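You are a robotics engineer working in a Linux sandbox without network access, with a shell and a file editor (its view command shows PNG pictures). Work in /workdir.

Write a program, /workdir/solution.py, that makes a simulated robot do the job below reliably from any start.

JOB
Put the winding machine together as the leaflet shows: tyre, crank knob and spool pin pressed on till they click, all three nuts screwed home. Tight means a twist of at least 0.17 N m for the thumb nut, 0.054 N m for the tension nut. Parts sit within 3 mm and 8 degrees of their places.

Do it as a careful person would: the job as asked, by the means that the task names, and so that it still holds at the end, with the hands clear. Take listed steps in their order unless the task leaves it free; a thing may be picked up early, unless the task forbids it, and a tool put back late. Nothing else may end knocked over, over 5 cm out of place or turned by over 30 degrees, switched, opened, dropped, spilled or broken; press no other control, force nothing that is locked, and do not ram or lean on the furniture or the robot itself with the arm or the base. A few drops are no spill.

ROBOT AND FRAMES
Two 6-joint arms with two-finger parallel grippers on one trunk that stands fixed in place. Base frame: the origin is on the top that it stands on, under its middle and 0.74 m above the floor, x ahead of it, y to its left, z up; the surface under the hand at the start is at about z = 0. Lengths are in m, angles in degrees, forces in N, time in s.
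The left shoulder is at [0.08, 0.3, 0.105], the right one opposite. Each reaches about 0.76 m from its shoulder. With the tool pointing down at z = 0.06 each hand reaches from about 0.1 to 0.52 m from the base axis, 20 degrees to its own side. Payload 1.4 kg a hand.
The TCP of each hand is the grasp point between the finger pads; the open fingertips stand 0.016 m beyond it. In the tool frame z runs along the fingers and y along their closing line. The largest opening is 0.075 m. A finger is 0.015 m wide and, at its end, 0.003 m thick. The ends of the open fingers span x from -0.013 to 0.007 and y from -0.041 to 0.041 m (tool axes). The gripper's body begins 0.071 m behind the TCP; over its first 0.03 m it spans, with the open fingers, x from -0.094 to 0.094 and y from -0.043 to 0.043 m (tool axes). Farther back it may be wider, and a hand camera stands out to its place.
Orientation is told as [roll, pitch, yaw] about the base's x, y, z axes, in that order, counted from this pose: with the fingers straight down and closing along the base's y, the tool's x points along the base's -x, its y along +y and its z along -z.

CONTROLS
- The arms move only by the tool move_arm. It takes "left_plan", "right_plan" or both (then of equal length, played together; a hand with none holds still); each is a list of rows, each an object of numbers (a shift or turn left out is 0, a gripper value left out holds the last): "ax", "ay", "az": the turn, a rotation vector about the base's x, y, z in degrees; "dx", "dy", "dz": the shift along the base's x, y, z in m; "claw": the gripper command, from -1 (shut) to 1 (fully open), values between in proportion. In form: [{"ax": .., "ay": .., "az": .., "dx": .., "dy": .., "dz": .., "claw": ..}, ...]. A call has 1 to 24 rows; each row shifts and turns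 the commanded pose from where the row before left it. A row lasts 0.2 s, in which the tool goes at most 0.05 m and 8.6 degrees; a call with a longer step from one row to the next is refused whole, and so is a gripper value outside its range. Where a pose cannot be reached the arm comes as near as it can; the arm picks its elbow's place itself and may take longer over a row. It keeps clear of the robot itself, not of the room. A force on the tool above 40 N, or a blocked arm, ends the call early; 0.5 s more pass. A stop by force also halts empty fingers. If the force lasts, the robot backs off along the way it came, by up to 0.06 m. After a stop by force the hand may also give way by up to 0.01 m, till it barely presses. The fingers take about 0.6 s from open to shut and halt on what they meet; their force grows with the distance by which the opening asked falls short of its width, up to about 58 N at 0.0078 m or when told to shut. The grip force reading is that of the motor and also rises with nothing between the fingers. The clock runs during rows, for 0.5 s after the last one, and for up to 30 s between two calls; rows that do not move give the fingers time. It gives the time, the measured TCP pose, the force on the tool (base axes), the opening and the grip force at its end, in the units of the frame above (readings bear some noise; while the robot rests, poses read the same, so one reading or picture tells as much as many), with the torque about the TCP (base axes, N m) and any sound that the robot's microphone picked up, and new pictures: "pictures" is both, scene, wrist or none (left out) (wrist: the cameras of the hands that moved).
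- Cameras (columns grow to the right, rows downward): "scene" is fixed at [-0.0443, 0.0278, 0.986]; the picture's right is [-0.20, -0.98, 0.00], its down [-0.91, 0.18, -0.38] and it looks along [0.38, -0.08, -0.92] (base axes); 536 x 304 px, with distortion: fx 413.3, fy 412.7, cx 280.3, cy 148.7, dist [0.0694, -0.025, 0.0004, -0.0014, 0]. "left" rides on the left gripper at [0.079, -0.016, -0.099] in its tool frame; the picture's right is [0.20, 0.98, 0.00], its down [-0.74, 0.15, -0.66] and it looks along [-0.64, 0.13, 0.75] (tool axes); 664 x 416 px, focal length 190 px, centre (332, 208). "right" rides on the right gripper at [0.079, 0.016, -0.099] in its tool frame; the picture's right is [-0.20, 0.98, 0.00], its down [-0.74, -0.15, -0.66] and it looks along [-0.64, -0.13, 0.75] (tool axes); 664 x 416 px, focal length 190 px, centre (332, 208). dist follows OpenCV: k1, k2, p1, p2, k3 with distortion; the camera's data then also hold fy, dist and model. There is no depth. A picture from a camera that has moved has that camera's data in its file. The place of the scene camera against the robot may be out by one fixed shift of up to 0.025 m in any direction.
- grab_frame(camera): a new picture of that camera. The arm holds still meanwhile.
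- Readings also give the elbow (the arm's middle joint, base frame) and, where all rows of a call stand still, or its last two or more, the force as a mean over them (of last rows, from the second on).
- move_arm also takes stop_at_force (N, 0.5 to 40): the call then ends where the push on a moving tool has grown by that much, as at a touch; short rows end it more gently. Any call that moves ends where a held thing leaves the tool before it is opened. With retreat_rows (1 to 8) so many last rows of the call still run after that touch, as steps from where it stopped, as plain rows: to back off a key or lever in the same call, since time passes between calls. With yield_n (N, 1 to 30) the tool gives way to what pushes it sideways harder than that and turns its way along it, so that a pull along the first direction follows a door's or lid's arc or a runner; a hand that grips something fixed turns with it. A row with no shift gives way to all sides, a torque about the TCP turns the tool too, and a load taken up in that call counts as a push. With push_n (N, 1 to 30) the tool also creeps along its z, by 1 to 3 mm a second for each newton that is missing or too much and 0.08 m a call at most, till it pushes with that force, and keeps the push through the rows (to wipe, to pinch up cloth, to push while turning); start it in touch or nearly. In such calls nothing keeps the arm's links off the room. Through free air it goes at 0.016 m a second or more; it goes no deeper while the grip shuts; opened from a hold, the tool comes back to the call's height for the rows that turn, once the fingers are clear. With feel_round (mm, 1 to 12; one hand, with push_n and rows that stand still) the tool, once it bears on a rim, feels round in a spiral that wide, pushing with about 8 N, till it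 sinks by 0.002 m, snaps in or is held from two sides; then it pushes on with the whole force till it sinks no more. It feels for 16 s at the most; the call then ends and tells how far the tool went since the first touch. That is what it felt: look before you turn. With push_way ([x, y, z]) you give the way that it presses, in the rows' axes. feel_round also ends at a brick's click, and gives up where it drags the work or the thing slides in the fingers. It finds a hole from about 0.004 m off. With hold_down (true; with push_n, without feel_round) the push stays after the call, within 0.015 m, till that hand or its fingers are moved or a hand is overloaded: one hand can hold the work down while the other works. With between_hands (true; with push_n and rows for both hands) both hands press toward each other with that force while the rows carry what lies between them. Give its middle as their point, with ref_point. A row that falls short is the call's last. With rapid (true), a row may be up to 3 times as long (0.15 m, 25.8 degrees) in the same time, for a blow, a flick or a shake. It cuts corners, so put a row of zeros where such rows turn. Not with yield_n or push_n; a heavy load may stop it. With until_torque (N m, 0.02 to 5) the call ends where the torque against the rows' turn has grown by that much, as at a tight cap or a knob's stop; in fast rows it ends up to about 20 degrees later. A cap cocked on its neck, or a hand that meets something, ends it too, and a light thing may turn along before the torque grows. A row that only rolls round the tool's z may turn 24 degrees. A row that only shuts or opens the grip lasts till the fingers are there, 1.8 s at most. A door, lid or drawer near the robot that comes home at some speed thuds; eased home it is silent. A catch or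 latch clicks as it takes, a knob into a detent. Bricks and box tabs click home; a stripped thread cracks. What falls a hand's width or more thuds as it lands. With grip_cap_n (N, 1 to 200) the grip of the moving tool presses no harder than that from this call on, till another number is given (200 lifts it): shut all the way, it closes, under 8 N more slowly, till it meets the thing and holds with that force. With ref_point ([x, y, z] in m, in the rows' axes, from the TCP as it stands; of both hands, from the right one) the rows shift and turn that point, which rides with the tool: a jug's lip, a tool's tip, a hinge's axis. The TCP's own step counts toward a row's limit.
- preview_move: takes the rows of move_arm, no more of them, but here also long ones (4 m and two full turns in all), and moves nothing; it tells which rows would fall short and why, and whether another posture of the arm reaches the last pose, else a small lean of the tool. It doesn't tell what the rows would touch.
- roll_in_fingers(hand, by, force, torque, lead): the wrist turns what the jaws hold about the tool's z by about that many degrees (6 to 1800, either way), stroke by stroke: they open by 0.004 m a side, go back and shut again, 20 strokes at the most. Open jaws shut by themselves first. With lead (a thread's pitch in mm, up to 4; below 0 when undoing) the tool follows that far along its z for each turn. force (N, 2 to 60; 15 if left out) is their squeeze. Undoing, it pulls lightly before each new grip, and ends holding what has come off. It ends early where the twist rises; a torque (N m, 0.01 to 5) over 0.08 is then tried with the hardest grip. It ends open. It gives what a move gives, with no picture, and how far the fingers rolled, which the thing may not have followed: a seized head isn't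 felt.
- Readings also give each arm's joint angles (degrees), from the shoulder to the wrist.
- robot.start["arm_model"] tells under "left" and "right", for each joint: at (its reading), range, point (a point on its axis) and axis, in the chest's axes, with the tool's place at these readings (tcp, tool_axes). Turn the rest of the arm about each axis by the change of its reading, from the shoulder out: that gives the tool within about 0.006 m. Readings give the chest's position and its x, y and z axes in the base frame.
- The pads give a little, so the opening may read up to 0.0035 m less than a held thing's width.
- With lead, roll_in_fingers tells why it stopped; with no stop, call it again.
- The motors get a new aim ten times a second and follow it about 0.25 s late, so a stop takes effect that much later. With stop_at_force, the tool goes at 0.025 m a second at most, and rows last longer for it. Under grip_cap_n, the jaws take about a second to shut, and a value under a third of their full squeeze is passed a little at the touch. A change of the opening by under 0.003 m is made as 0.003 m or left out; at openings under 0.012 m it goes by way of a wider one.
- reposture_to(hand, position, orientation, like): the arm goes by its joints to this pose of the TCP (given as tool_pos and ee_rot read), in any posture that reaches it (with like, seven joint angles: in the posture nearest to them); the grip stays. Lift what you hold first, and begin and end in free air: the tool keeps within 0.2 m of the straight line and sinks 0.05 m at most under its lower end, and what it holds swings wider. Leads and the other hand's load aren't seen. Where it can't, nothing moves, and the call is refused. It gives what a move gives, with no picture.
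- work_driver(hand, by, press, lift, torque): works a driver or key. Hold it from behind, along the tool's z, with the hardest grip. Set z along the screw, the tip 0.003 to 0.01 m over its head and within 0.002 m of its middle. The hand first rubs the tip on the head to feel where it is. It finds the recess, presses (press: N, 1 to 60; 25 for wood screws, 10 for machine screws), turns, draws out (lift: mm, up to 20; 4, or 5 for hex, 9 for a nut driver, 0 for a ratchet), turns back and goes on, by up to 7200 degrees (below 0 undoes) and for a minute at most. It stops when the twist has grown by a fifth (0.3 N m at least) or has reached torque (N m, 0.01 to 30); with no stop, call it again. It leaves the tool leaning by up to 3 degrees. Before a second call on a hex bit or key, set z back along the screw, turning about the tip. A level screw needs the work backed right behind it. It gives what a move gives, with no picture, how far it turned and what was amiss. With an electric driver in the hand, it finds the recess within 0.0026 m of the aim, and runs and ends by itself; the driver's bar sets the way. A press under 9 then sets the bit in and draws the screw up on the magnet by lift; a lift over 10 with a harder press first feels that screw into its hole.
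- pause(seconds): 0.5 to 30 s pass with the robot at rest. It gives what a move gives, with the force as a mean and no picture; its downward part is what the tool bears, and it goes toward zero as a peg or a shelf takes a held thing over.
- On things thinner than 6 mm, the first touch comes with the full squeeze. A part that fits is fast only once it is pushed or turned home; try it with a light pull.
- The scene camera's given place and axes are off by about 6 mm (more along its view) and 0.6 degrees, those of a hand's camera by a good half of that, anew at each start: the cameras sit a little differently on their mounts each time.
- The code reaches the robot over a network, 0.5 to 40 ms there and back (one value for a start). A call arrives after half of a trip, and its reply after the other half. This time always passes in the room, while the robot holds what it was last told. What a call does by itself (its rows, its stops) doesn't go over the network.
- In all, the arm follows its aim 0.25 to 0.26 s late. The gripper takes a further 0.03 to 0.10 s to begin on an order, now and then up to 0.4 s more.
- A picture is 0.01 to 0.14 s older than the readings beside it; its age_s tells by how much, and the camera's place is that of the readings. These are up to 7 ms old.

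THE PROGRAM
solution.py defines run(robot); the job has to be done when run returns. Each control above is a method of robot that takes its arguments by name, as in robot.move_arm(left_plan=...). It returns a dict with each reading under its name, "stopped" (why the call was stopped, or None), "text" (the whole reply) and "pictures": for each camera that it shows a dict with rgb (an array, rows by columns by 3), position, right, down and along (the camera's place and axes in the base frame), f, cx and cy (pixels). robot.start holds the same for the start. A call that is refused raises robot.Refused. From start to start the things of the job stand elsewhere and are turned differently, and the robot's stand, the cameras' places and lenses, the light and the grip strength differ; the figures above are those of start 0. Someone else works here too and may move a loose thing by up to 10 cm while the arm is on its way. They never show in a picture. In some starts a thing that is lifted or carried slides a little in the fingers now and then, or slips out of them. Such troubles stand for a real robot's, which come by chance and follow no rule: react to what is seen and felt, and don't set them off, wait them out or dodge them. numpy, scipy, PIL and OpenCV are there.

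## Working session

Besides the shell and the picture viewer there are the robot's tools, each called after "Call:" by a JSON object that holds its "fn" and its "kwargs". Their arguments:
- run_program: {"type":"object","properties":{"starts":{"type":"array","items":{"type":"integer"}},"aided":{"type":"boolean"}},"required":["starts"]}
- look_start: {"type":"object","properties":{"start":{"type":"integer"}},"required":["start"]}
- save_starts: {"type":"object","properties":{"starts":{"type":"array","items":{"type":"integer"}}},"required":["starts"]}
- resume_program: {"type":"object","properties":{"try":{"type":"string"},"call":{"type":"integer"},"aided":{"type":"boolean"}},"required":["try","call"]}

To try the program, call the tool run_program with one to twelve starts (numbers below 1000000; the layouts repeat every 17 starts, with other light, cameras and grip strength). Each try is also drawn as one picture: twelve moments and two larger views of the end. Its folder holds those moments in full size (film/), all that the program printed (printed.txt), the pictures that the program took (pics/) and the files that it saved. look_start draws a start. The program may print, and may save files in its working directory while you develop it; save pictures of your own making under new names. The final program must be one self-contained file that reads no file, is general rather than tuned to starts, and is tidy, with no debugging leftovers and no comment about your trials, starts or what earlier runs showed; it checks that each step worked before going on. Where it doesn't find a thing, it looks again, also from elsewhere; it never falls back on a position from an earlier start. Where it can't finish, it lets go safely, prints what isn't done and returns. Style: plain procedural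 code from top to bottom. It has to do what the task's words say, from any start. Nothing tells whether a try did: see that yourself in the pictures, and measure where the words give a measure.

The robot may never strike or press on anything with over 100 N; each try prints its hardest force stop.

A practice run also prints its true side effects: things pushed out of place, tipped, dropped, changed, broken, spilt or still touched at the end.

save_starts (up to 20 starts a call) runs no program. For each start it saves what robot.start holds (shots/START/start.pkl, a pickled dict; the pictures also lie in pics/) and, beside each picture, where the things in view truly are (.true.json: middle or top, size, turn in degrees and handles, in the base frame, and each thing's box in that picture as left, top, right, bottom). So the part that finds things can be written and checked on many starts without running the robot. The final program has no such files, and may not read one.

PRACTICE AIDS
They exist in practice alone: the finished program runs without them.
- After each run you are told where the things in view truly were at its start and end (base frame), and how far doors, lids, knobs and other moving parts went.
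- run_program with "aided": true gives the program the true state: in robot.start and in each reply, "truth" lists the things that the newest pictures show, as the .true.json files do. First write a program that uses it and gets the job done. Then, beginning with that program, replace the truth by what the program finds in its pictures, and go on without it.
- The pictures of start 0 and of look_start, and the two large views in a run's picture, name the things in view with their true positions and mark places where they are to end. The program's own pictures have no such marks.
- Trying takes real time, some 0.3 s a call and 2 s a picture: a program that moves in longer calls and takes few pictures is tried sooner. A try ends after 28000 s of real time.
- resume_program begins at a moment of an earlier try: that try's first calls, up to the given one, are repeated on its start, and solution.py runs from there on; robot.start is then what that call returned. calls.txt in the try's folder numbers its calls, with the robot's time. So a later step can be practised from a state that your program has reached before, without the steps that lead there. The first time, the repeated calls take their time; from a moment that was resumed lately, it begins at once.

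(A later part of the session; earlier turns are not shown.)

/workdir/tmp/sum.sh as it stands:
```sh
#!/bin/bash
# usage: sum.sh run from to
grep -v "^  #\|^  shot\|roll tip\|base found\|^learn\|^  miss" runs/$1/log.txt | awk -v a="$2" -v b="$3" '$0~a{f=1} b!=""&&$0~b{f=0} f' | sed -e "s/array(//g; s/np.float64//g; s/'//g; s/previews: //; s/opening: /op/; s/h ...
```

Call:
{"fn": "run_program", "kwargs": {"starts": [0,1,2,4,6,9,10,11,13,14,15,16], "aided": true}}

```text
start 0: the program ran to its end; ended at 1270 s after 1142 calls; force stops 0; side effects: none; picture: runs/025_start0/film.png
truly, at the start (base frame, m): winding machine base middle [0.291, 0.002, 0.027], turned 171.0 degrees; winder spindle middle [0.354, 0.2, 0.029], turned -93.0 degrees; drive wheel middle [0.383, -0.184, 0.029], turned -102.0 degrees; spacer middle [0.492, -0.346, 0.008], turned 81.0 degrees; spacer middle [0.401, -0.282, 0.016], turned -31.0 degrees; bearing bar middle [0.449, -0.255, 0.017], turned -102.0 degrees; crank arm middle [0.305, -0.165, 0.016], turned -102.0 degrees; steel bobbin middle [0.165, 0.195, 0.006], turned -102.0 degrees; tension disc middle [0.36, 0.324, 0.016], turned -93.0 degrees; tension disc middle [0.357, 0.262, 0.016], turned -93.0 degrees; winder spool middle [0.404, 0.332, 0.028], turned 17.0 degrees; rubber tyre middle [0.29, 0.225, 0.011], turned -76.0 degrees; thumb nut middle [0.313, -0.301, 0.013], turned 9.0 degrees; thumb nut middle [0.342, -0.263, 0.013], turned 164.0 degrees; crank knob middle [0.159, 0.249, 0.008], turned 117.0 degrees; tension nut middle [0.403, 0.208, 0.013], turned -9.0 degrees
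truly, at the end (base frame, m): winding machine base middle [0.253, 0.007, 0.027], turned 168.0 degrees; drive wheel middle [0.232, 0.033, 0.037], turned -15.0 degrees; bearing bar middle [0.253, 0.029, 0.038], turned 168.0 degrees; crank arm middle [0.22, 0.037, 0.059], turned 165.0 degrees; steel bobbin middle [0.282, 0.023, 0.052], turned 155.0 degrees; tension disc middle [0.289, -0.04, 0.031], turned -134.0 degrees; winder spool middle [0.189, -0.023, 0.048], turned -127.0 degrees; thumb nut middle [0.328, 0.013, 0.049], turned 34.0 degrees; thumb nut middle [0.177, 0.045, 0.049], turned -148.0 degrees; crank knob middle [0.204, 0.041, 0.071], turned 106.0 degrees; tension nut middle [0.289, -0.04, 0.042], turned -50.0 degrees; wheel tray middle [0.366, -0.237, 0.007], turned -102.0 degrees; spindle tray middle [0.358, 0.261, 0.009], turned -92.0 degrees; yellow t-shirt middle [0.341, 0.557, 0.032], its own corners (two of the hem, then the upper outer ends) [[0.337, 0.636, 0.001], [0.345, 0.564, 0.001], [0.243, 0.508, 0.001], [0.418, 0.612, 0.001]], the middle of its top edge [0.318, 0.473, 0.005], 20% lying open

start 1: the program ran to its end; ended at 1298 s after 1120 calls; force stops 0; side effects: none; picture: runs/025_start1/film.png
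truly, at the start (base frame, m): winding machine base middle [0.333, 0.016, 0.027], turned 153.0 degrees; winder spindle middle [0.136, 0.261, 0.023], turned -90.0 degrees; drive wheel middle [0.332, -0.206, 0.029], turned -79.0 degrees; spacer middle [0.241, -0.274, 0.016], turned 22.0 degrees; spacer middle [0.318, -0.301, 0.016], turned 65.0 degrees; bearing bar middle [0.421, -0.245, 0.017], turned -79.0 degrees; crank arm middle [0.249, -0.229, 0.016], turned 6.0 degrees; steel bobbin middle [0.26, 0.316, 0.012], turned 114.0 degrees; tension disc middle [0.364, 0.32, 0.016], turned -92.0 degrees; tension disc middle [0.361, 0.258, 0.016], turned -92.0 degrees; winder spool middle [0.41, 0.327, 0.028], turned 173.0 degrees; rubber tyre middle [0.349, 0.212, 0.011], turned 35.0 degrees; thumb nut middle [0.472, -0.257, 0.009], turned 28.0 degrees; thumb nut middle [0.37, -0.281, 0.013], turned -160.0 degrees; crank knob middle [0.323, 0.293, 0.014], turned 63.0 degrees; tension nut middle [0.456, 0.246, 0.013], turned 136.0 degrees
truly, at the end (base frame, m): winding machine base middle [0.249, -0.003, 0.027], turned 168.0 degrees; drive wheel middle [0.228, 0.024, 0.037], turned -15.0 degrees; bearing bar middle [0.249, 0.02, 0.038], turned 168.0 degrees; crank arm middle [0.216, 0.027, 0.059], turned 165.0 degrees; steel bobbin middle [0.278, 0.013, 0.052], turned 11.0 degrees; tension disc middle [0.285, -0.049, 0.031], turned -30.0 degrees; winder spool middle [0.186, -0.032, 0.048], turned -179.0 degrees; thumb nut middle [0.173, 0.036, 0.049], turned 61.0 degrees; thumb nut middle [0.324, 0.004, 0.049], turned -135.0 degrees; crank knob middle [0.2, 0.032, 0.071], turned 124.0 degrees; tension nut middle [0.285, -0.049, 0.042], turned 78.0 degrees; spindle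 tray middle [0.364, 0.259, 0.009], turned -92.0 degrees; wheel tray middle [0.338, -0.261, 0.007], turned -79.0 degrees; yellow t-shirt middle [0.341, 0.557, 0.032], its own corners (two of the hem, then the upper outer ends) [[0.337, 0.636, 0.001], [0.345, 0.564, 0.001], [0.243, 0.508, 0.001], [0.418, 0.612, 0.001]], the middle of its top edge [0.318, 0.473, 0.005], 20% lying open

start 2: the program did not end by itself; ended at 1478 s after 1510 calls; force stops 0; side effects: wind post is still touched; picture: runs/025_start2/film.png
truly, at the start (base frame, m): winding machine base middle [0.353, 0.118, 0.027], turned -107.0 degrees; winder spindle middle [0.193, 0.433, 0.023], turned -122.0 degrees; drive wheel middle [0.348, -0.087, 0.029], turned -87.0 degrees; spacer middle [0.452, -0.281, 0.008], turned 11.0 degrees; spacer middle [0.382, -0.223, 0.016], turned -66.0 degrees; bearing bar middle [0.431, -0.138, 0.017], turned -87.0 degrees; crank arm middle [0.268, -0.089, 0.016], turned -87.0 degrees; steel bobbin middle [0.171, 0.385, 0.006], turned -118.0 degrees; tension disc middle [0.351, 0.417, 0.016], turned -90.0 degrees; tension disc middle [0.351, 0.355, 0.016], turned -90.0 degrees; winder spool middle [0.425, 0.426, 0.028], turned -101.0 degrees; rubber tyre middle [0.306, 0.31, 0.011], turned -64.0 degrees; thumb nut middle [0.256, -0.229, 0.013], turned -116.0 degrees; thumb nut middle [0.315, -0.221, 0.013], turned 149.0 degrees; crank knob middle [0.201, 0.34, 0.008], turned 153.0 degrees; tension nut middle [0.393, 0.287, 0.013], turned 57.0 degrees
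truly, at the end (base frame, m): winding machine base middle [0.169, 0.078, 0.027], turned -54.0 degrees; drive wheel middle [0.166, 0.044, 0.037], turned -41.0 degrees; spacer middle [0.109, 0.124, 0.024], turned -97.0 degrees; bearing bar middle [0.153, 0.061, 0.038], turned -54.0 degrees; steel bobbin middle [0.171, 0.385, 0.006], turned -118.0 degrees; tension disc middle [0.173, 0.137, 0.025], turned -158.0 degrees; tension disc middle [0.173, 0.137, 0.031], turned -160.0 degrees; winder spool middle [0.427, 0.426, 0.028], turned -101.0 degrees; thumb nut middle [0.109, 0.124, 0.049], turned -76.0 degrees; tension nut middle [0.173, 0.137, 0.042], turned 3.0 degrees; spool pin middle [0.272, 0.152, 0.028], turned -49.0 degrees; spindle tray middle [0.353, 0.355, 0.009], turned -91.0 degrees; wheel tray middle [0.346, -0.142, 0.007], turned -87.0 degrees; winder leaflet middle [0.63, 0.098, 0.133], turned -90.0 degrees

start 4: the program did not end by itself; ended at 1591 s after 1469 calls; force stops 0; side effects: none; picture: runs/025_start4/film.png
truly, at the start (base frame, m): winding machine base middle [0.366, 0.12, 0.027], turned -176.0 degrees; winder spindle middle [0.304, 0.426, 0.029], turned -67.0 degrees; drive wheel middle [0.352, -0.09, 0.029], turned -90.0 degrees; spacer middle [0.215, -0.146, 0.01], turned 45.0 degrees; spacer middle [0.285, -0.095, 0.016], turned -141.0 degrees; bearing bar middle [0.432, -0.145, 0.017], turned -90.0 degrees; crank arm middle [0.24, -0.227, 0.016], turned 94.0 degrees; steel bobbin middle [0.186, 0.39, 0.006], turned 91.0 degrees; tension disc middle [0.354, 0.405, 0.016], turned -92.0 degrees; tension disc middle [0.352, 0.343, 0.016], turned -92.0 degrees; winder spool middle [0.247, 0.267,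 0.028], turned 96.0 degrees; rubber tyre middle [0.296, 0.29, 0.011], turned 7.0 degrees; thumb nut middle [0.328, -0.169, 0.013], turned -98.0 degrees; thumb nut middle [0.311, -0.228, 0.013], turned -123.0 degrees; crank knob middle [0.296, 0.331, 0.014], turned -148.0 degrees; tension nut middle [0.453, 0.301, 0.013], turned -129.0 degrees
truly, at the end (base frame, m): winding machine base middle [0.22, 0.027, 0.027], turned -154.0 degrees; winder spindle middle [0.234, 0.058, 0.037], turned -149.0 degrees; drive wheel middle [0.188, 0.035, 0.037], turned -63.0 degrees; bearing bar middle [0.206, 0.044, 0.038], turned -154.0 degrees; crank arm middle [0.176, 0.03, 0.059], turned -153.0 degrees; steel bobbin middle [0.186, 0.39, 0.006], turned 91.0 degrees; tension disc middle [0.277, 0.011, 0.031], turned -160.0 degrees; tension disc middle [0.278, 0.012, 0.025], turned -145.0 degrees; winder spool middle [0.249, 0.266, 0.028], turned 96.0 degrees; thumb nut middle [0.137, 0.011, 0.049], turned 104.0 degrees; thumb nut middle [0.276, 0.078, 0.049], turned -90.0 degrees; crank knob middle [0.162, 0.022, 0.071], turned 60.0 degrees; tension nut middle [0.277, 0.012, 0.042], turned 158.0 degrees; spool pin middle [0.189, -0.035, 0.043], turned -150.0 degrees; spindle tray middle [0.353, 0.343, 0.009], turned -92.0 degrees; wheel tray middle [0.35, -0.155, 0.007], turned -88.0 degrees

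start 6: the program ran to its end; ended at 1340 s after 1155 calls; force stops 0; side effects: none; picture: runs/025_start6/film.png
truly, at the start (base frame, m): winding machine base middle [0.389, 0.024, 0.027], turned 16.0 degrees; winder spindle middle [0.365, 0.186, 0.029], turned -88.0 degrees; drive wheel middle [0.321, -0.214, 0.029], turned -85.0 degrees; spacer middle [0.233, -0.201, 0.016], turned -23.0 degrees; spacer middle [0.364, -0.123, 0.01], turned -156.0 degrees; bearing bar middle [0.406, -0.263, 0.017], turned -85.0 degrees; crank arm middle [0.35, -0.334, 0.016], turned 30.0 degrees; steel bobbin middle [0.275, 0.24, 0.012], turned 71.0 degrees; tension disc middle [0.361, 0.31, 0.016], turned -88.0 degrees; tension disc middle [0.363, 0.248, 0.016], turned -88.0 degrees; winder spool middle [0.439, 0.313, 0.028], turned -88.0 degrees; rubber tyre middle [0.151, 0.247, 0.005], turned -173.0 degrees; thumb nut middle [0.474, -0.283, 0.007], turned -81.0 degrees; thumb nut middle [0.255, -0.331, 0.013], turned -50.0 degrees; crank knob middle [0.163, 0.32, 0.008], turned -168.0 degrees; tension nut middle [0.271, 0.172, 0.013], turned 61.0 degrees
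truly, at the end (base frame, m): winding machine base middle [0.209, 0.01, 0.027], turned -73.0 degrees; drive wheel middle [0.196, -0.021, 0.037], turned -67.0 degrees; bearing bar middle [0.189, -0.001, 0.038], turned -73.0 degrees; crank arm middle [0.201, -0.033, 0.059], turned -67.0 degrees; steel bobbin middle [0.181, 0.028, 0.052], turned -78.0 degrees; tension disc middle [0.232, 0.064, 0.025], turned -136.0 degrees; tension disc middle [0.365, 0.248, 0.016], turned -88.0 degrees; winder spool middle [0.266, -0.029, 0.048], turned -146.0 degrees; thumb nut middle [0.213, -0.075, 0.049], turned -137.0 degrees; thumb nut middle [0.167, 0.072, 0.049], turned 16.0 degrees; crank knob middle [0.207, -0.048, 0.071], turned 135.0 degrees; tension nut middle [0.232, 0.064, 0.042], turned 97.0 degrees; wheel tray middle [0.321, -0.27, 0.007], turned -85.0 degrees; spindle tray middle [0.365, 0.248, 0.009], turned -88.0 degrees; yellow t-shirt middle [0.341, 0.557, 0.032], its own corners (two of the hem, then the upper outer ends) [[0.337, 0.636, 0.001], [0.345, 0.564, 0.001], [0.243, 0.508, 0.001], [0.418, 0.612, 0.001]], the middle of its top edge [0.318, 0.473, 0.005], 20% lying open

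start 9: the program ran to its end; ended at 1577 s after 1460 calls; force stops 0; side effects: none; picture: runs/025_start9/film.png
truly, at the start (base frame, m): winding machine base middle [0.299, 0.013, 0.027], turned 150.0 degrees; winder spindle middle [0.361, 0.185, 0.029], turned -87.0 degrees; drive wheel middle [0.337, -0.168, 0.029], turned 55.0 degrees; spacer middle [0.322, -0.259, 0.016], turned -5.0 degrees; spacer middle [0.386, -0.278, 0.016], turned 104.0 degrees; bearing bar middle [0.432, -0.231, 0.017], turned -86.0 degrees; crank arm middle [0.248, -0.209, 0.016], turned -58.0 degrees; steel bobbin middle [0.139, 0.244, 0.006], turned -136.0 degrees; tension disc middle [0.355, 0.309, 0.016], turned -87.0 degrees; tension disc middle [0.358, 0.247, 0.016], turned -87.0 degrees; winder spool middle [0.454, 0.324, 0.028], turned 118.0 degrees; rubber tyre middle [0.136, 0.199, 0.005], turned 87.0 degrees; thumb nut middle [0.284, -0.262, 0.013], turned -86.0 degrees; thumb nut middle [0.294, -0.309, 0.013], turned -33.0 degrees; crank knob middle [0.172, 0.31, 0.008], turned 136.0 degrees; tension nut middle [0.266, 0.159, 0.013], turned 24.0 degrees
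truly, at the end (base frame, m): winding machine base middle [0.263, 0.005, 0.027], turned 157.0 degrees; drive wheel middle [0.248, 0.036, 0.037], turned 66.0 degrees; bearing bar middle [0.267, 0.027, 0.038], turned 157.0 degrees; crank arm middle [0.236, 0.041, 0.059], turned 156.0 degrees; steel bobbin middle [0.295, 0.015, 0.052], turned 65.0 degrees; tension disc middle [0.29, -0.047, 0.031], turned -144.0 degrees; winder spool middle [0.196, -0.012, 0.048], turned -3.0 degrees; thumb nut middle [0.197, 0.058, 0.049], turned -56.0 degrees; thumb nut middle [0.338, -0.003, 0.049], turned -10.0 degrees; crank knob middle [0.221, 0.048, 0.071], turned -123.0 degrees; tension nut middle [0.29, -0.047, 0.042], turned -123.0 degrees; spindle tray middle [0.358, 0.247, 0.009], turned -87.0 degrees; wheel tray middle [0.347, -0.237, 0.007], turned -86.0 degrees; yellow t-shirt middle [0.341, 0.557, 0.032], its own corners (two of the hem, then the upper outer ends) [[0.337, 0.636, 0.001], [0.345, 0.564, 0.001], [0.243, 0.508, 0.001], [0.418, 0.612, 0.001]], the middle of its top edge [0.318, 0.473, 0.005], 20% lying open

start 10: the program ran to its end; ended at 1266 s after 1049 calls; force stops 0; side effects: none; picture: runs/025_start10/film.png
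truly, at the start (base frame, m): winding machine base middle [0.285, 0.134, 0.027], turned 10.0 degrees; winder spindle middle [0.151, 0.301, 0.023], turned -145.0 degrees; drive wheel middle [0.37, -0.125, 0.029], turned -100.0 degrees; spacer middle [0.28, -0.252, 0.016], turned -117.0 degrees; spacer middle [0.309, -0.095, 0.016], turned -99.0 degrees; bearing bar middle [0.44, -0.193, 0.017], turned -100.0 degrees; crank arm middle [0.289, -0.155, 0.016], turned -93.0 degrees; steel bobbin middle [0.254, 0.4, 0.012], turned 45.0 degrees; tension disc middle [0.356, 0.399, 0.016], turned -92.0 degrees; tension disc middle [0.355, 0.337, 0.016], turned -92.0 degrees; winder spool middle [0.434, 0.381, 0.028], turned 20.0 degrees; rubber tyre middle [0.196, 0.407, 0.005], turned 99.0 degrees; thumb nut middle [0.218, -0.202, 0.007], turned -23.0 degrees; thumb nut middle [0.324, -0.202, 0.013], turned 65.0 degrees; crank knob middle [0.302, 0.415, 0.014], turned 31.0 degrees; tension nut middle [0.397, 0.258, 0.013], turned -27.0 degrees
truly, at the end (base frame, m): winding machine base middle [0.244, 0.073, 0.027], turned -20.0 degrees; drive wheel middle [0.26, 0.043, 0.037], turned -26.0 degrees; bearing bar middle [0.242, 0.05, 0.038], turned -20.0 degrees; crank arm middle [0.272, 0.037, 0.059], turned -26.0 degrees; steel bobbin middle [0.213, 0.061, 0.052], turned -71.0 degrees; winder spool middle [0.309, 0.093, 0.048], turned -37.0 degrees; thumb nut middle [0.313, 0.024, 0.049], turned -166.0 degrees; thumb nut middle [0.169, 0.077, 0.049], turned 95.0 degrees; crank knob middle [0.287, 0.03, 0.071], turned -99.0 degrees; tension nut middle [0.215, 0.124, 0.042], turned -136.0 degrees; spool pin middle [0.31, 0.093, 0.043], turned -124.0 degrees; spindle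 tray middle [0.355, 0.337, 0.009], turned -92.0 degrees; wheel tray middle [0.354, -0.178, 0.007], turned -100.0 degrees; yellow t-shirt middle [0.341, 0.657, 0.032], its own corners (two of the hem, then the upper outer ends) [[0.337, 0.736, 0.001], [0.345, 0.664, 0.001], [0.243, 0.608, 0.001], [0.418, 0.712, 0.001]], the middle of its top edge [0.318, 0.573, 0.005], 20% lying open; winder leaflet middle [0.624, 0.142, 0.133], turned -92.0 degrees

start 11: the program ran to its end; ended at 1430 s after 1377 calls; force stops 0; side effects: none; picture: runs/025_start11/film.png
truly, at the start (base frame, m): winding machine base middle [0.341, 0.016, 0.027], turned 24.0 degrees; winder spindle middle [0.216, 0.329, 0.023], turned -155.0 degrees; drive wheel middle [0.34, -0.201, 0.029], turned -83.0 degrees; spacer middle [0.253, -0.324, 0.016], turned -8.0 degrees; spacer middle [0.423, -0.391, 0.008], turned 15.0 degrees; bearing bar middle [0.426, -0.246, 0.017], turned -83.0 degrees; crank arm middle [0.238, -0.214, 0.016], turned 67.0 degrees; steel bobbin middle [0.249, 0.27, 0.012], turned -41.0 degrees; tension disc middle [0.347, 0.312, 0.016], turned -90.0 degrees; tension disc middle [0.347, 0.25, 0.016], turned -90.0 degrees; winder spool middle [0.392, 0.31, 0.028], turned -180.0 degrees; rubber tyre middle [0.114, 0.194, 0.005], turned -54.0 degrees; thumb nut middle [0.383, -0.282, 0.013], turned 30.0 degrees; thumb nut middle [0.333, -0.336, 0.013], turned -142.0 degrees; crank knob middle [0.303, 0.272, 0.014], turned 63.0 degrees; tension nut middle [0.399, 0.255, 0.013], turned -88.0 degrees
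truly, at the end (base frame, m): winding machine base middle [0.245, 0.025, 0.027], turned 4.0 degrees; bearing bar middle [0.251, 0.004, 0.038], turned 4.0 degrees; steel bobbin middle [0.221, 0.002, 0.052], turned -117.0 degrees; thumb nut middle [0.175, -0.002, 0.049], turned -52.0 degrees; wheel tray middle [0.341, -0.257, 0.007], turned -83.0 degrees; spindle tray middle [0.349, 0.251, 0.009], turned -90.0 degrees; yellow t-shirt middle [0.341, 0.557, 0.032], its own corners (two of the hem, then the upper outer ends) [[0.337, 0.636, 0.001], [0.345, 0.564, 0.001], [0.243, 0.508, 0.001], [0.418, 0.612, 0.001]], the middle of its top edge [0.318, 0.473, 0.005], 20% lying open

start 13: the program ran to its end; ended at 1600 s after 1196 calls; force stops 0; side effects: none; picture: runs/025_start13/film.png
truly, at the start (base frame, m): winding machine base middle [0.342, -0.028, 0.027], turned 160.0 degrees; winder spindle middle [0.357, 0.144, 0.029], turned -175.0 degrees; drive wheel middle [0.356, -0.218, 0.029], turned -88.0 degrees; spacer middle [0.336, -0.287, 0.016], turned -178.0 degrees; spacer middle [0.251, -0.37, 0.016], turned -155.0 degrees; bearing bar middle [0.438, -0.27, 0.017], turned -88.0 degrees; steel bobbin middle [0.159, 0.285, 0.006], turned -44.0 degrees; tension disc middle [0.353, 0.276, 0.016], turned -92.0 degrees; tension disc middle [0.35, 0.214, 0.016], turned -92.0 degrees; winder spool middle [0.45, 0.289, 0.028], turned -174.0 degrees; rubber tyre middle [0.31, 0.161, 0.011], turned -119.0 degrees; thumb nut middle [0.289, -0.296, 0.013], turned -88.0 degrees; thumb nut middle [0.352, -0.325, 0.013], turned 140.0 degrees; crank knob middle [0.22, 0.23, 0.008], turned 163.0 degrees; tension nut middle [0.449, 0.218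, 0.013], turned 136.0 degrees; spool pin middle [0.397, 0.261, 0.013], turned -48.0 degrees
truly, at the end (base frame, m): winding machine base middle [0.235, 0.01, 0.027], turned 172.0 degrees; drive wheel middle [0.213, 0.035, 0.037], turned -21.0 degrees; bearing bar middle [0.233, 0.032, 0.038], turned 172.0 degrees; crank arm middle [0.201, 0.04, 0.059], turned 159.0 degrees; steel bobbin middle [0.159, 0.285, 0.006], turned -44.0 degrees; tension disc middle [0.274, -0.034, 0.031], turned -131.0 degrees; winder spool middle [0.451, 0.289, 0.028], turned -174.0 degrees; thumb nut middle [0.31, 0.022, 0.049], turned -60.0 degrees; thumb nut middle [0.157, 0.043, 0.049], turned 99.0 degrees; crank knob middle [0.217, 0.232, 0.008], turned 161.0 degrees; tension nut middle [0.275, -0.034, 0.042], turned 79.0 degrees; spool pin middle [0.396, 0.26, 0.013], turned -97.0 degrees; yellow t-shirt middle [0.311, 0.524, 0.027], its own corners (two of the hem, then the upper outer ends) [[0.337, 0.586, 0.001], [0.338, 0.515, 0.002], [0.24, 0.456, 0.001], [0.411, 0.578, 0.001]], the middle of its top edge [0.323, 0.418, 0.004], 24% lying open; wheel tray middle [0.353, -0.274, 0.007], turned -88.0 degrees; spindle tray middle [0.351, 0.214, 0.009], turned -92.0 degrees

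start 14: the program ran to its end; ended at 1363 s after 1235 calls; force stops 1, the hardest at 41 N; side effects: none; picture: runs/025_start14/film.png
truly, at the start (base frame, m): winding machine base middle [0.239, -0.089, 0.027], turned -28.0 degrees; winder spindle middle [0.214, 0.161, 0.029], turned 30.0 degrees; drive wheel middle [0.281, -0.284, 0.029], turned -88.0 degrees; spacer middle [0.321, -0.413, 0.016], turned -154.0 degrees; bearing bar middle [0.363, -0.335, 0.017], turned -88.0 degrees; crank arm middle [0.205, -0.325, 0.016], turned -13.0 degrees; steel bobbin middle [0.302, 0.11, 0.012], turned 126.0 degrees; tension disc middle [0.297, 0.212, 0.016], turned -90.0 degrees; tension disc middle [0.297, 0.15, 0.016], turned -90.0 degrees; winder spool middle [0.375, 0.212, 0.028], turned -90.0 degrees; rubber tyre middle [0.084, 0.155, 0.005], turned 155.0 degrees; thumb nut middle [0.295, -0.368, 0.013], turned 60.0 degrees; crank knob middle [0.139, 0.119, 0.008], turned 173.0 degrees; tension nut middle [0.343, 0.088, 0.013], turned -165.0 degrees; spool pin middle [0.202, 0.081, 0.015], turned 154.0 degrees; wheel tray middle [0.278, -0.339, 0.007], turned -88.0 degrees
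truly, at the end (base frame, m): winding machine base middle [0.189, -0.05, 0.027], turned -37.0 degrees; drive wheel middle [0.196, -0.083, 0.037], turned -41.0 degrees; bearing bar middle [0.18, -0.071, 0.038], turned -37.0 degrees; crank arm middle [0.206, -0.092, 0.059], turned -41.0 degrees; steel bobbin middle [0.156, -0.052, 0.052], turned 51.0 degrees; winder spool middle [0.258, -0.05, 0.048], turned -123.0 degrees; thumb nut middle [0.241, -0.118, 0.049], turned 96.0 degrees; thumb nut middle [0.118, -0.024, 0.049], turned 136.0 degrees; crank knob middle [0.218, -0.103, 0.071], turned -82.0 degrees; tension nut middle [0.176, 0.007, 0.042], turned 156.0 degrees; yellow t-shirt middle [0.291, 0.457, 0.032], its own corners (two of the hem, then the upper outer ends) [[0.287, 0.536, 0.001], [0.295, 0.464, 0.001], [0.193, 0.408, 0.001], [0.368, 0.512, 0.001]], the middle of its top edge [0.268, 0.373, 0.005], 20% lying open; wheel tray middle [0.278, -0.339, 0.007], turned -88.0 degrees; spindle tray middle [0.297, 0.15, 0.009], turned -90.0 degrees; blue caddy spool middle [0.445, 0.718, 0.028], turned -90.0 degrees; needle case middle [0.382, 0.745, 0.034], turned -90.0 degrees; winder leaflet middle [0.581, -0.082, 0.133], turned -91.0 degrees

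start 15: the program ran to its end; ended at 1324 s after 1098 calls; force stops 0; side effects: none; picture: runs/025_start15/film.png
truly, at the start (base frame, m): winding machine base middle [0.378, -0.039, 0.027], turned -24.0 degrees; winder spindle middle [0.215, 0.171, 0.023], turned 78.0 degrees; drive wheel middle [0.352, -0.24, 0.029], turned -90.0 degrees; spacer middle [0.476, -0.314, 0.01], turned 147.0 degrees; spacer middle [0.289, -0.246, 0.016], turned 66.0 degrees; bearing bar middle [0.432, -0.295, 0.017], turned -90.0 degrees; crank arm middle [0.246, -0.211, 0.016], turned -107.0 degrees; steel bobbin middle [0.301, 0.264, 0.012], turned 73.0 degrees; tension disc middle [0.347, 0.262, 0.016], turned -90.0 degrees; tension disc middle [0.347, 0.2, 0.016], turned -90.0 degrees; winder spool middle [0.405, 0.262, 0.028], turned -13.0 degrees; rubber tyre middle [0.3, 0.15, 0.011], turned -118.0 degrees; thumb nut middle [0.244, -0.307, 0.013], turned 139.0 degrees; thumb nut middle [0.254, -0.38, 0.013], turned 96.0 degrees; crank knob middle [0.135, 0.17, 0.008], turned 158.0 degrees; tension nut middle [0.478, 0.215, 0.009], turned -153.0 degrees
truly, at the end (base frame, m): winding machine base middle [0.188, 0.005, 0.027], turned -71.0 degrees; drive wheel middle [0.176, -0.027, 0.037], turned -66.0 degrees; bearing bar middle [0.169, -0.007, 0.038], turned -71.0 degrees; crank arm middle [0.181, -0.038, 0.059], turned -66.0 degrees; steel bobbin middle [0.158, 0.022, 0.052], turned 94.0 degrees; winder spool middle [0.245, -0.031, 0.048], turned -76.0 degrees; thumb nut middle [0.144, 0.066, 0.049], turned -170.0 degrees; thumb nut middle [0.194, -0.08, 0.049], turned 130.0 degrees; crank knob middle [0.188, -0.053, 0.071], turned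 -150.0 degrees; tension nut middle [0.209, 0.06, 0.042], turned 149.0 degrees; yellow t-shirt middle [0.341, 0.507, 0.032], its own corners (two of the hem, then the upper outer ends) [[0.337, 0.586, 0.001], [0.345, 0.514, 0.001], [0.243, 0.458, 0.001], [0.418, 0.562, 0.001]], the middle of its top edge [0.318, 0.423, 0.005], 20% lying open; wheel tray middle [0.347, -0.295, 0.007], turned -90.0 degrees; spindle tray middle [0.346, 0.203, 0.009], turned -92.0 degrees

start 16: the program ran to its end; ended at 1260 s after 1087 calls; force stops 1, the hardest at 40 N; side effects: none; picture: runs/025_start16/film.png
truly, at the start (base frame, m): winding machine base middle [0.299, -0.01, 0.027], turned 5.0 degrees; winder spindle middle [0.162, 0.244, 0.023], turned 96.0 degrees; drive wheel middle [0.352, -0.19, 0.029], turned -90.0 degrees; spacer middle [0.219, -0.348, 0.01], turned -67.0 degrees; spacer middle [0.473, -0.369, 0.01], turned -9.0 degrees; bearing bar middle [0.432, -0.245, 0.017], turned -90.0 degrees; crank arm middle [0.386, -0.332, 0.016], turned -111.0 degrees; steel bobbin middle [0.277, 0.324, 0.012], turned -85.0 degrees; tension disc middle [0.352, 0.33, 0.016], turned -85.0 degrees; tension disc middle [0.357, 0.268, 0.016], turned -85.0 degrees; winder spool middle [0.43, 0.337, 0.028], turned -85.0 degrees; rubber tyre middle [0.154, 0.302, 0.005], turned -81.0 degrees; thumb nut middle [0.282, -0.265, 0.013], turned -90.0 degrees; thumb nut middle [0.261, -0.32, 0.013], turned -54.0 degrees; crank knob middle [0.264, 0.193, 0.014], turned -81.0 degrees; tension nut middle [0.458, 0.191, 0.013], turned -44.0 degrees
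truly, at the end (base frame, m): winding machine base middle [0.231, 0.035, 0.027], turned -40.0 degrees; drive wheel middle [0.237, 0.002, 0.037], turned -42.0 degrees; bearing bar middle [0.22, 0.015, 0.038], turned -40.0 degrees; crank arm middle [0.246, -0.007, 0.059], turned -42.0 degrees; steel bobbin middle [0.197, 0.035, 0.052], turned 143.0 degrees; tension disc middle [0.221, 0.093, 0.031], turned -138.0 degrees; winder spool middle [0.3, 0.032, 0.048], turned 135.0 degrees; thumb nut middle [0.161, 0.064, 0.049], turned -56.0 degrees; thumb nut middle [0.279, -0.035, 0.049], turned -18.0 degrees; crank knob middle [0.259, -0.018, 0.071], turned -115.0 degrees; tension nut middle [0.221, 0.093, 0.042], turned -6.0 degrees; wheel tray middle [0.347, -0.245, 0.007], turned -90.0 degrees; spindle tray middle [0.36, 0.268, 0.009], turned -84.0 degrees; yellow t-shirt middle [0.341, 0.557, 0.032], its own corners (two of the hem, then the upper outer ends) [[0.337, 0.636, 0.001], [0.345, 0.564, 0.001], [0.243, 0.508, 0.001], [0.418, 0.612, 0.001]], the middle of its top edge [0.318, 0.473, 0.005], 20% lying open
```

```bash
cd /workdir; for s in 0 1 2 4 6 9 10 11 13 14 15 16; do echo "--- $s: $(grep '^=====' runs/025_start$s/log.txt | awk '{for(i=1;i<=NF;i++) if($i=="sim") t=$(i+1); if(NR>1) printf "%s:%d ",n,t-p; else printf "ready:%d ",t; p=t; n=substr($2,1,4)}') $(grep 'FAILED\|^END\|WATCHDOG\|Traceback\|Not done\|together' runs/025_start$s/log.txt | cut -c1-70 | tr '\n' '|') notpicked $(grep -c 'NOT PICKED' runs/025_start$s/log.txt) lost $(grep -c '^LOST' runs/025_start$s/log.txt) tries $(grep -c '^TRY' runs/025_start$s/log.txt) seeks $(grep -c '^SEEK' runs/025_start$s/log.txt) rests $(grep -c '^REST' runs/025_start$s/log.txt)"; done
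```

```text
--- 0: ready:175 spin:28 tyre:41 whee:35 spac:89 spac:32 bar:96 thum:129 thum:128 disc:33 disc:26 tens:123 cran:40 knob:111 spoo:112 bobb:30  The winding machine is together.|END sim 1270 real 1601 cpu 71 rss 242| notpicked 2 lost 0 tries 21 seeks 0 rests 5
--- 1: ready:175 spin:52 tyre:42 whee:31 spac:30 spac:33 bar:46 thum:135 thum:151 disc:33 disc:32 tens:111 cran:46 knob:94 spoo:205 bobb:32  The winding machine is together.|END sim 1298 real 1724 cpu 76 rss 243| notpicked 0 lost 0 tries 20 seeks 0 rests 8
--- 2: ready:228 spin:32 tyre:43 whee:33 spac:100 spac:31 bar:65 thum:123 thum:120 disc:31 disc:37 tens:121 cran:36 knob:176  WATCHDOG| notpicked 0 lost 0 tries 18 seeks 1 rests 9
--- 4: ready:158 spin:31 tyre:41 whee:34 spac:40 spac:55 bar:28 thum:129 thum:569 disc:35 disc:29 tens:145 cran:66 knob:92 spoo:130  FAILED ('bobbin', (-25.5, -22), 45.6, 60, 4) sim 1582 real 1994 cpu 18|WATCHDOG| notpicked 1 lost 0 tries 17 seeks 7 rests 8
--- 6: ready:180 spin:55 tyre:71 whee:37 spac:31 spac:33 bar:42 thum:127 thum:137 disc:60 disc:26 tens:119 cran:66 knob:133 spoo:108 bobb:77  FAILED ('disc', (-44.9, 38), 21.6, 44.6, 4) sim 767 real 955 cpu 48 rs|The winding machine is together.|END sim 1340 real 1641 cpu 79 rss 245| notpicked 0 lost 0 tries 19 seeks 2 rests 7
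--- 9: ready:153 spin:28 tyre:71 whee:33 spac:30 spac:33 bar:50 thum:128 thum:122 disc:34 disc:29 tens:120 cran:68 knob:112 spoo:443 bobb:57  The winding machine is together.|END sim 1577 real 1994 cpu 124 rss 261| notpicked 2 lost 0 tries 19 seeks 2 rests 11
--- 10: ready:212 spin:56 tyre:46 whee:31 spac:42 spac:28 bar:29 thum:119 thum:175 disc:41 disc:27 tens:116 cran:42 knob:77 spoo:160 bobb:30  The winding machine is together.|END sim 1266 real 1601 cpu 72 rss 246| notpicked 1 lost 0 tries 19 seeks 0 rests 5
--- 11: ready:158 spin:33 tyre:71 whee:31 spac:31 spac:90 bar:32 thum:124 thum:126 disc:30 disc:59 tens:115 cran:71 knob:92 spoo:279 bobb:52  The winding machine is together.|END sim 1430 real 1832 cpu 107 rss 249| notpicked 0 lost 0 tries 18 seeks 1 rests 12
--- 13: ready:159 spin:31 tyre:43 whee:31 spac:29 spac:44 bar:45 thum:116 thum:157 disc:36 disc:28 tens:118 cran:65  FAILED ('knob', (54.0, -22), 58.6, 68.6, 4) sim 1591 real 1930 cpu 203|Not done: spool pin, bobbin, spool|END sim 1600 real 1936 cpu 203 rss 258| notpicked 7 lost 0 tries 16 seeks 11 rests 0
--- 14: ready:158 spin:30 tyre:46 whee:32 spac:33 spac:34 bar:42 thum:129 thum:123 disc:33 disc:53 tens:133 cran:78 knob:91 spoo:250 bobb:30  FAILED ('disc', (-44.9, 38), 27.6, 44.6, 4) sim 707 real 873 cpu 45 rs|The winding machine is together.|END sim 1363 real 1676 cpu 97 rss 260| notpicked 2 lost 0 tries 20 seeks 2 rests 7
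--- 15: ready:181 spin:28 tyre:45 whee:32 spac:32 spac:56 bar:72 thum:124 thum:150 disc:34 disc:37 tens:146 cran:74 knob:172 spoo:63 bobb:40  The winding machine is together.|END sim 1324 real 1695 cpu 60 rss 244| notpicked 0 lost 0 tries 25 seeks 0 rests 8
--- 16: ready:178 spin:58 tyre:72 whee:32 spac:43 spac:36 bar:42 thum:120 thum:121 disc:31 disc:29 tens:122 cran:40 knob:75 spoo:181 bobb:27  The winding machine is together.|END sim 1260 real 1569 cpu 78 rss 241| notpicked 1 lost 0 tries 18 seeks 0 rests 7
```

```bash
cd /workdir; echo --- 6; tmp/sum.sh 025_start6 "===== disc" "===== tension" 210; echo --- 14; tmp/sum.sh 025_start14 "===== disc" "===== tension" 210; grep -h STOCK runs/025_start6/log.txt runs/025_start14/log.txt | grep "disc\|bobbin"
```

```text
--- 6
===== disc sim 713 real 884 cpu 47 rss 245
LOOK disc [(0.54, [344. , 314.5, 18.8]), 0), (0.35, [344.2, 312.4, 15.2]), 0)] true [341. 316. 16.] t0 [344. 254. 16.] t0
PICK disc merit 0.38 [0.7 0.3 0.1] {cost: 0.0, d1.0, lean: 0.0, op40.0, hv20.0, room: 4.5, rise: 2.8, elbow: 109.6, 1.0} yaw 0
 HELD merit 0.50 found 0.58 [ 0. -0.7 13.3] axis [-1. 0.1]
 HELD merit 0.51 found 0.64 [-0.2 -0.8 13.3] axis [-1. 0.]
TRY disc (0, 0) start [ 0.3 -0.6 -0.2 0.1 -0.1 0.1]
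 first push to 0.6
 pushed to 0.6 (want < 4.0 of 23.0) [ 0.6 -1. 0.6 0.1 0.2 0.1]
SEEN disc merit 0.39 [-0.4 0.4 2.4] true [-45. 38.] y-71 t0 z[22, 28] [-183. 217.] y-15 t0 z[13, 19]
SEEN disc merit 0.44 [-0.8 0.8 3.2] true [-45. 38.] y-58 t0 z[22, 28] [-183. 217.] y-15 t0 z[13, 19]
SEEN disc merit 0.40 [-0.8 0.8 3.6] true [-45. 38.] y-60 t0 z[22, 28] [-183. 217.] y-15 t0 z[13, 19]
FAILED (disc, (-44.9, 38), 21.6, 44.6, 4) sim 767 real 955 cpu 48 rss 245
===== disc sim 773 real 959 cpu 48 rss 245
LOOK disc [(0.34, [221. , 67.5, 25.9]), 0), (0.27, [222.9, 67.3, 22.7]), 0)] true [217. 67. 25.] t0 [344. 254. 16.] t0
PICK disc merit 0.34 [ 0. -0.2 0.1] {cost: 0.0, d1.0, lean: 0.0, op40.0, hv20.0, room: 4.5, rise: 2.9, elbow: 110.2, 1.0} yaw -50
 HELD merit 0.45 found 0.60 [-0. -0.7 13.2] axis [-0.8 -0.4]
 HELD merit 0.51 found 0.62 [-0.3 -0.8 13.6] axis [-1.4 -0.5]
TRY disc (0, 0) start [ 0. 0.2 -0.3 -0.1 0.1 -0. ]
 first push to -5.5
 pushed to -5.5 (want < 4.0 of 17.0) [-0.2 0. -5.5 -0.4 -0.1 -0.1]
SEEN disc merit 0.37 [-0.8 0.4 -2.8] true [-45. 38.] y-63 t0 z[22, 28] [-183. 217.] y-15 t0 z[13, 19]
--- 14
===== disc sim 627 real 773 cpu 44 rss 246
LOOK disc [(0.54, [288.2, 151.9, 15.7]), 0), (0.53, [288.2, 152. , 16. ]), 0)] true [289. 214. 16.] t0 [289. 152. 16.] t0
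PICK disc merit 0.42 [ 0.8 -0.6 0.2] {cost: 0.0, d1.0, lean: 0.0, op40.0, hv20.0, room: 4.5, rise: -0.3, elbow: 103.3, 1.0} yaw -30
 HELD merit 0.56 found 0.61 [ 2.6 -0.1 13.9] axis [-0.7 -0.5]
 HELD merit 0.57 found 0.67 [ 2.4 -0.2 14.3] axis [-0.3 -0.5]
TRY disc (0, 0) start [ 0.2 -0.2 -0.5 0.1 -0.1 0.1]
 first push to -0.3
 pushed to -0.3 (want < 4.0 of 23.0) [-0.1 0. -0.3 -0.4 -0.5 -0.1]
SEEN disc merit 0.46 [-0.4 0.4 1.2] true [-71. 274.] y-53 t0 z[13, 19] [-45. 38.] y-82 t0 z[22, 28]
===== disc sim 660 real 805 cpu 44 rss 246
LOOK disc [(0.55, [287.2, 213.5, 14.8]), 0), (0.54, [288.3, 213.5, 13.4]), 0)] true [289. 214. 16.] t0 [169. 8. 25.] t0
PICK disc merit 0.38 [ 1.1 -0.2 -0.4] {cost: 0.0, d1.0, lean: 0.0, op40.0, hv20.0, room: 4.5, rise: -1.2, elbow: 84.4, 1.0} yaw -15
 HELD merit 0.50 found 0.59 [ 0.6 0.1 13.5] axis [ 1.2 -0.1]
 HELD merit 0.60 found 0.69 [ 0.4 0. 13.6] axis [ 0.8 -0. ]
TRY disc (0, 0) start [-0.1 0.6 -0.5 0.3 0.2 -0.1]
 first push to 1.1
 pushed to 1.1 (want < 4.0 of 17.0) [ 0.2 -1.1 1.1 0.1 -0.1 -0.2]
SEEN disc merit 0.51 [0. 0. 2.4] true [-45. 38.] y-107 t0 z[28, 34] [-45. 38.] y-82 t0 z[22, 28]
SEEN disc merit 0.49 [-0.4 0.4 2.8] true [-45. 38.] y-107 t0 z[28, 34] [-45. 38.] y-82 t0 z[22, 28]
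SEEN disc merit 0.52 [0. 0.8 3.6] true [-44. 38.] y-106 t0 z[28, 34] [-44. 38.] y-81 t0 z[22, 28]
FAILED (disc, (-44.9, 38), 27.6, 44.6, 4) sim 707 real 873 cpu 45 rss 246
STOCK disc 0.19 [342. 310.  17.] 0
STOCK disc 0.5 [346. 252.  16.] 0
STOCK bobbin 0.65 [257. 244.  13.] 0
STOCK disc 0.44 [288. 152.  17.] 0
STOCK disc 0.44 [288. 214.  14.] 0
STOCK bobbin 0.25 [290. 113.  11.] 0
```

```bash
cd /workdir; echo --- 13; tmp/sum.sh 025_start13 "===== knob" "XXX" 200 | head -34;  grep -h STOCK runs/025_start13/log.txt | grep "knob"
```

```text
--- 13
===== knob sim 902 real 1148 cpu 49 rss 244
LOOK knob [(0.46, [226.7, 222.2, 8.6]), 89), (0.46, [226.7, 222.2, 8.6]), 89)] true [225. 226. 8.] t89
PICK knob merit 0.40 [ 2.4 -1.6 1.7] {cost: 3.4, d0.0, lean: 50.0, op22.6, hv24.8, room: -0.4, rise: 0.2, elbow: 52.5, 2.0} yaw -109
NOT PICKED knob False
LOOK knob [(0.34, [226.6, 222.8, 8.7]), 89), (0.34, [226.6, 222.9, 8.7]), 89)] true [225. 226. 8.] t89
PICK knob merit 0.42 [ 0. -1.1 1.2] {cost: 3.7, d0.0, lean: 90.0, op35.5, hv25.6, room: -1.3, rise: 0.3, elbow: 37.3, 2.0} yaw -20
NOT PICKED knob False
LOOK knob [(0.26, [226.6, 222.2, 8.6]), 89), (0.26, [226.6, 222.2, 8.5]), 89)] true [225. 226. 8.] t89
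PICK knob merit 0.35 [ 0.3 -0.3 1.8] {cost: 5.2, d0.0, lean: 90.0, op22.6, hv20.4, room: -0.9, rise: 0.2, elbow: 38.9, 4.0} yaw -110
NOT PICKED knob False
LOOK knob [(0.19, [223.7, 224. , 8.6]), 89), (0.19, [223.8, 224.1, 8.6]), 89)] true [222. 228. 8.] t89
SEEK knob (70, 90) [(0.31, [ 24., 379., 8.])), (0.25, [465., -36., 8.])), (0.25, [350., 200., 18.])), (0.22, [112., 334., 8.]))] true [222. 228. 8.] t89
LOOK knob [(0.21, [ 25.6, 362.6, 6.9]), 85), (0.21, [ 26. , 373.8, 5.7]), 85)] true [222. 228. 8.] t89
LOOK knob [(0.12, [469.4, -42.7, 8.3]), 89), (0.1, [494.8, -27.8, 11.1]), 71)] true [222. 228. 8.] t89
LOOK knob [(0.15, [356.4, 202.4, 16.2]), 0), (0.14, [365.6, 202.1, 14.3]), 89)] true [222. 228. 8.] t89
SEEK knob (70, 90) [(0.28, [495., 84., 8.])), (0.23, [501., -30., 8.])), (0.2, [ 506., -247., 8.])), (0.09, [ 91., -310., 14.]))] true [222. 228. 8.] t89
LOOK knob [(0.21, [500.7, 88.8, 10.9]), 73), (0.14, [505.8, 95. , 5.9]), 89)] true [222. 228. 8.] t89
LOOK knob [(0.24, [498.9, -2. , 10.1]), 76), (0.22, [498.7, -33.6, 10.9]), 74)] true [222. 228. 8.] t89
LOOK knob [(0.2, [ 509.7, -248.6, 8.3]), 89), (0.17, [ 511.7, -250.8, 5.4]), 95)] true [222. 228. 8.] t89
SEEK knob (25, 50, 75, 90, 105, 140, 180) [(0.32, [ 24., 376., 8.])), (0.27, [499., 105., 8.])), (0.26, [500., 7., 8.])), (0.26, [501., -8., 8.]))] true [222. 228. 8.] t89
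LOOK knob [(0.21, [ 26.1, 374.4, 8.3]), 89), (0.21, [ 26.2, 380.5, 4.7]), 86)] true [222. 228. 8.] t89
NOT PICKED knob True
LOOK knob [(0.21, [ 25.8, 377. , 5.7]), 85), (0.18, [ 23.8, 346. , 8.3]), 89)] true [222. 228. 8.] t89
SEEK knob (25, 50, 75, 90, 105, 140, 180) [(0.31, [499., 35., 8.])), (0.3, [ 22., 380., 8.])), (0.28, [499., 67., 8.])), (0.23, [500., -97., 8.]))] true [222. 228. 8.] t89
LOOK knob [(0.23, [503.3, 54.3, 8.4]), 89), (0.23, [503.3, 14.7, 9.5]), 76)] true [222. 228. 8.] t89
LOOK knob [(0.21, [ 26. , 379.5, 8.3]), 89), (0.2, [ 26. , 379.9, 8.3]), 89)] true [222. 228. 8.] t89
LOOK knob [(0.2, [506.8, 64.8, 6.2]), 84), (0.19, [502.7, 91.9, 10. ]), 73)] true [222. 228. 8.] t89
SEEK knob (25, 50, 75, 90, 105, 140, 180) [(0.31, [244., 88., 14.])), (0.28, [259., 84., 16.])), (0.26, [ 491., -122., 13.])), (0.19, [491., -95., 13.]))] true [222. 228. 8.] t89
LOOK knob [(0.19, [249.9, 81.5, 8.4]), 89), (0.14, [250.3, 91.7, 11.8]), 134)] true [222. 228. 8.] t89
LOOK knob [(0.21, [ 495. , -117.5, 11.3]), 131), (0.2, [ 503.7, -121.6, 8.7]), 74)] true [222. 228. 8.] t89
LOOK knob [(0.12, [ 489.4, -106.1, 12.1]), 131), (0.05, [ 488.8, -111. , 13.6]), 0)] true [222. 228. 8.] t89
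SEEK knob (25, 50, 75, 90, 105, 140, 180) [(0.31, [497., 45., 8.])), (0.3, [ 26., 381., 9.])), (0.23, [353., 202., 19.])), (0.2, [527., 77., 13.]))] true [222. 228. 8.] t89
LOOK knob [(0.21, [503.2, 67.1, 10. ]), 76), (0.2, [506.3, 38.7, 8.2]), 89)] true [222. 228. 8.] t89
PICK knob merit 0.14 [ 0.6 0.2 -0.2] {cost: 3.0, d0.0, lean: -50.0, op30.6, hv28.5, room: 4.5, rise: 0.6, elbow: 247.4, 1.0} yaw -81
STOCK knob 0.36 [224. 224.   8.] 89
```

```bash
cd /workdir; awk '/===== knob/{f=1} f' runs/025_start13/log.txt | head -48 | cut -c1-170 | grep -v "^LOOK\|^PICK"; grep TRAY runs/025_start13/log.txt
```

```text
===== knob sim 902 real 1148 cpu 49 rss 244
  #658 t905.8 r  n15 d[  81.6 -422.5   72.6] -> p[ 288.6 -368.9  166.2] F[4 0 2] T[0.02, 0.01, -0.06] w25.8 g0  
  #659 t909.3 l  n15 d[ -35.1 -145.9  -92.7] c60 -> p[224.2 237.1  71.9] F[0 0 2] T[0.01, 0.07, 0.01] w59.9 g0  
  shot 149 l
  #661 t912.3 l  n12 d[-5.6  0.3 -3.5] -> p[218.1 237.7  67. ] F[ 3 -2  1] T[0.0, 0.03, 0.0] w59.9 g0  
  shot 150 l
  #663 t918.3 l  n23 d[  8.4 -14.8 -17.5] c45 -> p[224.8 222.6  50.4] F[1 0 1] T[0.08, 0.04, -0.02] w44.6 g0  
  shot 151 l
  #665 t919.6 l  n1 d[ 3.5 -1.3 -4.9] c23 -> p[227.8 220.7  43.8] F[0 0 0] T[-0.01, 0.0, 0.0] w23.0 g0  
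  #666 t920.5 l  n2 d[  0.3   0.7 -13.2] -> p[227.9 222.2  31.5] F[0 0 1] T[0.02, -0.01, 0.01] w23.0 g0  
  #667 t921.2 l  n1 d[ 0.2 -0.5 -4.8] -> p[228.  222.4  30.7] F[-1  0  2] T[0.07, 0.04, -0.04] w23.0 g0  the left forearm leant on something, up to 4 N
  #668 t922.1 l  n1 d[ 0.1 -0.7 -4. ] -> p[227.4 222.5  31.8] F[-2  2  5] T[0.23, 0.05, 0.02] w23.0 g0  the left forearm leant on something, up to 12 N
  #669 t922.8 l  n1 d[ 0.6 -0.9 -4.7] -> p[227.5 222.3  31.5] F[-3  5  8] T[0.3, 0.2, 0.05] w23.0 g0  the left forearm leant on something, up to 16 N
  miss [-0.6  0.9  4.5]
  #670 t923.5 l  n1 d[0. 0. 0.] c23 -> p[227.5 222.3  31.6] F[-3  5  7] T[0.27, 0.2, 0.07] w23.0 g0  the left forearm leant on something, up to 15 N
  #671 t924.2 l  n1 d[ 0.1 -0.1  5.8] -> p[227.5 222.3  32. ] F[-2  4  4] T[0.16, 0.08, 0.05] w23.0 g0  the left forearm leant on something, up to 14 N
  #672 t925.0 l  n1 d[ 0.1 -0.   2.9] -> p[227.4 222.5  33.1] F[-2  2  4] T[0.09, 0.06, 0.02] w23.0 g0  the left forearm leant on something, up to 10 N
  #673 t925.7 l  n1 d[ 0.1 -0.   2.8] -> p[228.5 222.2  32.9] F[-1  2  1] T[0.06, 0.07, 0.03] w23.0 g0  the left forearm leant on something, up to 6 N
  #674 t926.8 l  n3 d[ 0.5 -0.3 24.5] -> p[228.7 222.1  52.2] F[0 1 0] T[-0.01, 0.0, -0.05] w23.0 g0  
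  #675 t927.5 l  n1 d[ 0.3 -0.1  5.7] -> p[228.8 220.7  57.8] F[ 3 -2 -1] T[-0.01, -0.02, -0.05] w23.0 g0  
NOT PICKED knob False
  #676 t930.7 l  n13 d[-3.6 16.2 13.4] c60 -> p[228.7 236.9  74.1] F[-1  0  2] T[0.04, 0.05, 0.03] w60.0 g0  
  shot 152 l
  #678 t933.9 l  n13 d[-7.1 -1.5 -5.2] -> p[222.4 235.1  68.2] F[ 1 -1  0] T[0.01, -0.04, -0.08] w60.0 g0  
  shot 153 l
  #680 t937.2 l  n11 d[  1.9   1.4 -23. ] c46 -> p[222.4 237.7  46.2] F[0 0 2] T[0.06, 0.03, 0.01] w45.0 g0  
  shot 154 l
  #682 t938.5 l  n1 d[ 1.6 -2.5 -5.5] c36 -> p[223.1 235.8  40.1] F[ 0 -1  0] T[0.02, 0.02, -0.01] w35.3 g0  
  #683 t939.4 l  n2 d[  0.8  -0.6 -15.2] -> p[224.8 234.3  29.5] F[0 0 4] T[0.0, -0.09, 0.05] w35.3 g0  
  #684 t940.1 l  n1 d[-1.6  1.1 -8.7] -> p[225.  234.1  28.5] F[ 2  0 11] T[0.15, -0.11, -0.03] w35.2 g0  
  #685 t940.9 l  n1 d[-1.7  1.3 -7.5] -> p[223.9 234.7  27.7] F[ 4 -2 15] T[0.19, -0.23, -0.04] w35.2 g0  
  #686 t941.6 l  n1 d[-0.6  0.8 -6.7] -> p[223.2 235.4  27. ] F[ 3 -4 21] T[0.15, -0.49, -0.07] w35.2 g0  
  miss [-0.4 -0.2  6.1]
  #687 t942.3 l  n1 d[0. 0. 0.] c36 -> p[223.2 235.4  27. ] F[ 4 -4 21] T[0.19, -0.51, -0.11] w35.2 g0  
  #688 t943.3 l  n2 d[ 0.5 -0.1 16.8] -> p[222.8 235.3  28.4] F[ 2 -2  7] T[0.13, -0.13, -0.03] w35.2 g0  
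  #689 t944.0 l  n1 d[ 0.1 -0.   5.3] -> p[222.4 235.2  28.7] F[ 3 -2  3] T[0.06, -0.12, -0.04] w35.2 g0  
  #690 t944.7 l  n1 d[ 0.1 -0.   2.1] -> p[222.5 235.4  28.6] F[ 2 -2  3] T[0.06, -0.04, 0.03] w35.2 g0  
  #691 t945.4 l  n1 d[ 0.1 -0.   2.2] -> p[222.5 235.5  28.6] F[ 1 -2  2] T[0.04, 0.03, 0.01] w35.3 g0  
  #692 t946.6 l  n3 d[ 0.7 -0.1 24.7] -> p[221.8 236.9  51.5] F[-1  0 -1] T[-0.01, -0.05, -0.01] w35.3 g0  
NOT PICKED knob False
  #693 t949.3 l  n11 d[-0.7 -0.4 17.5] c60 -> p[222.5 235.8  71.3] F[ 0 -1  2] T[0.04, 0.05, 0.0] w60.2 g0  
  shot 155 l
  #695 t952.3 l  n12 d[ 2.3  2.4 -0.8] -> p[225.2 238.1  70.2] F[ 4 -3  1] T[0.03, 0.02, 0.07] w60.2 g0  
  shot 156 l
TRAY (array([ 337.9, -281.5,   -0. ]), np.float64(0.3432504720865228), array([120., 115.]))
TRAY (array([355.5, 200.2,  -0. ]), np.float64(-5.65991624386367), array([120., 100.]))
```

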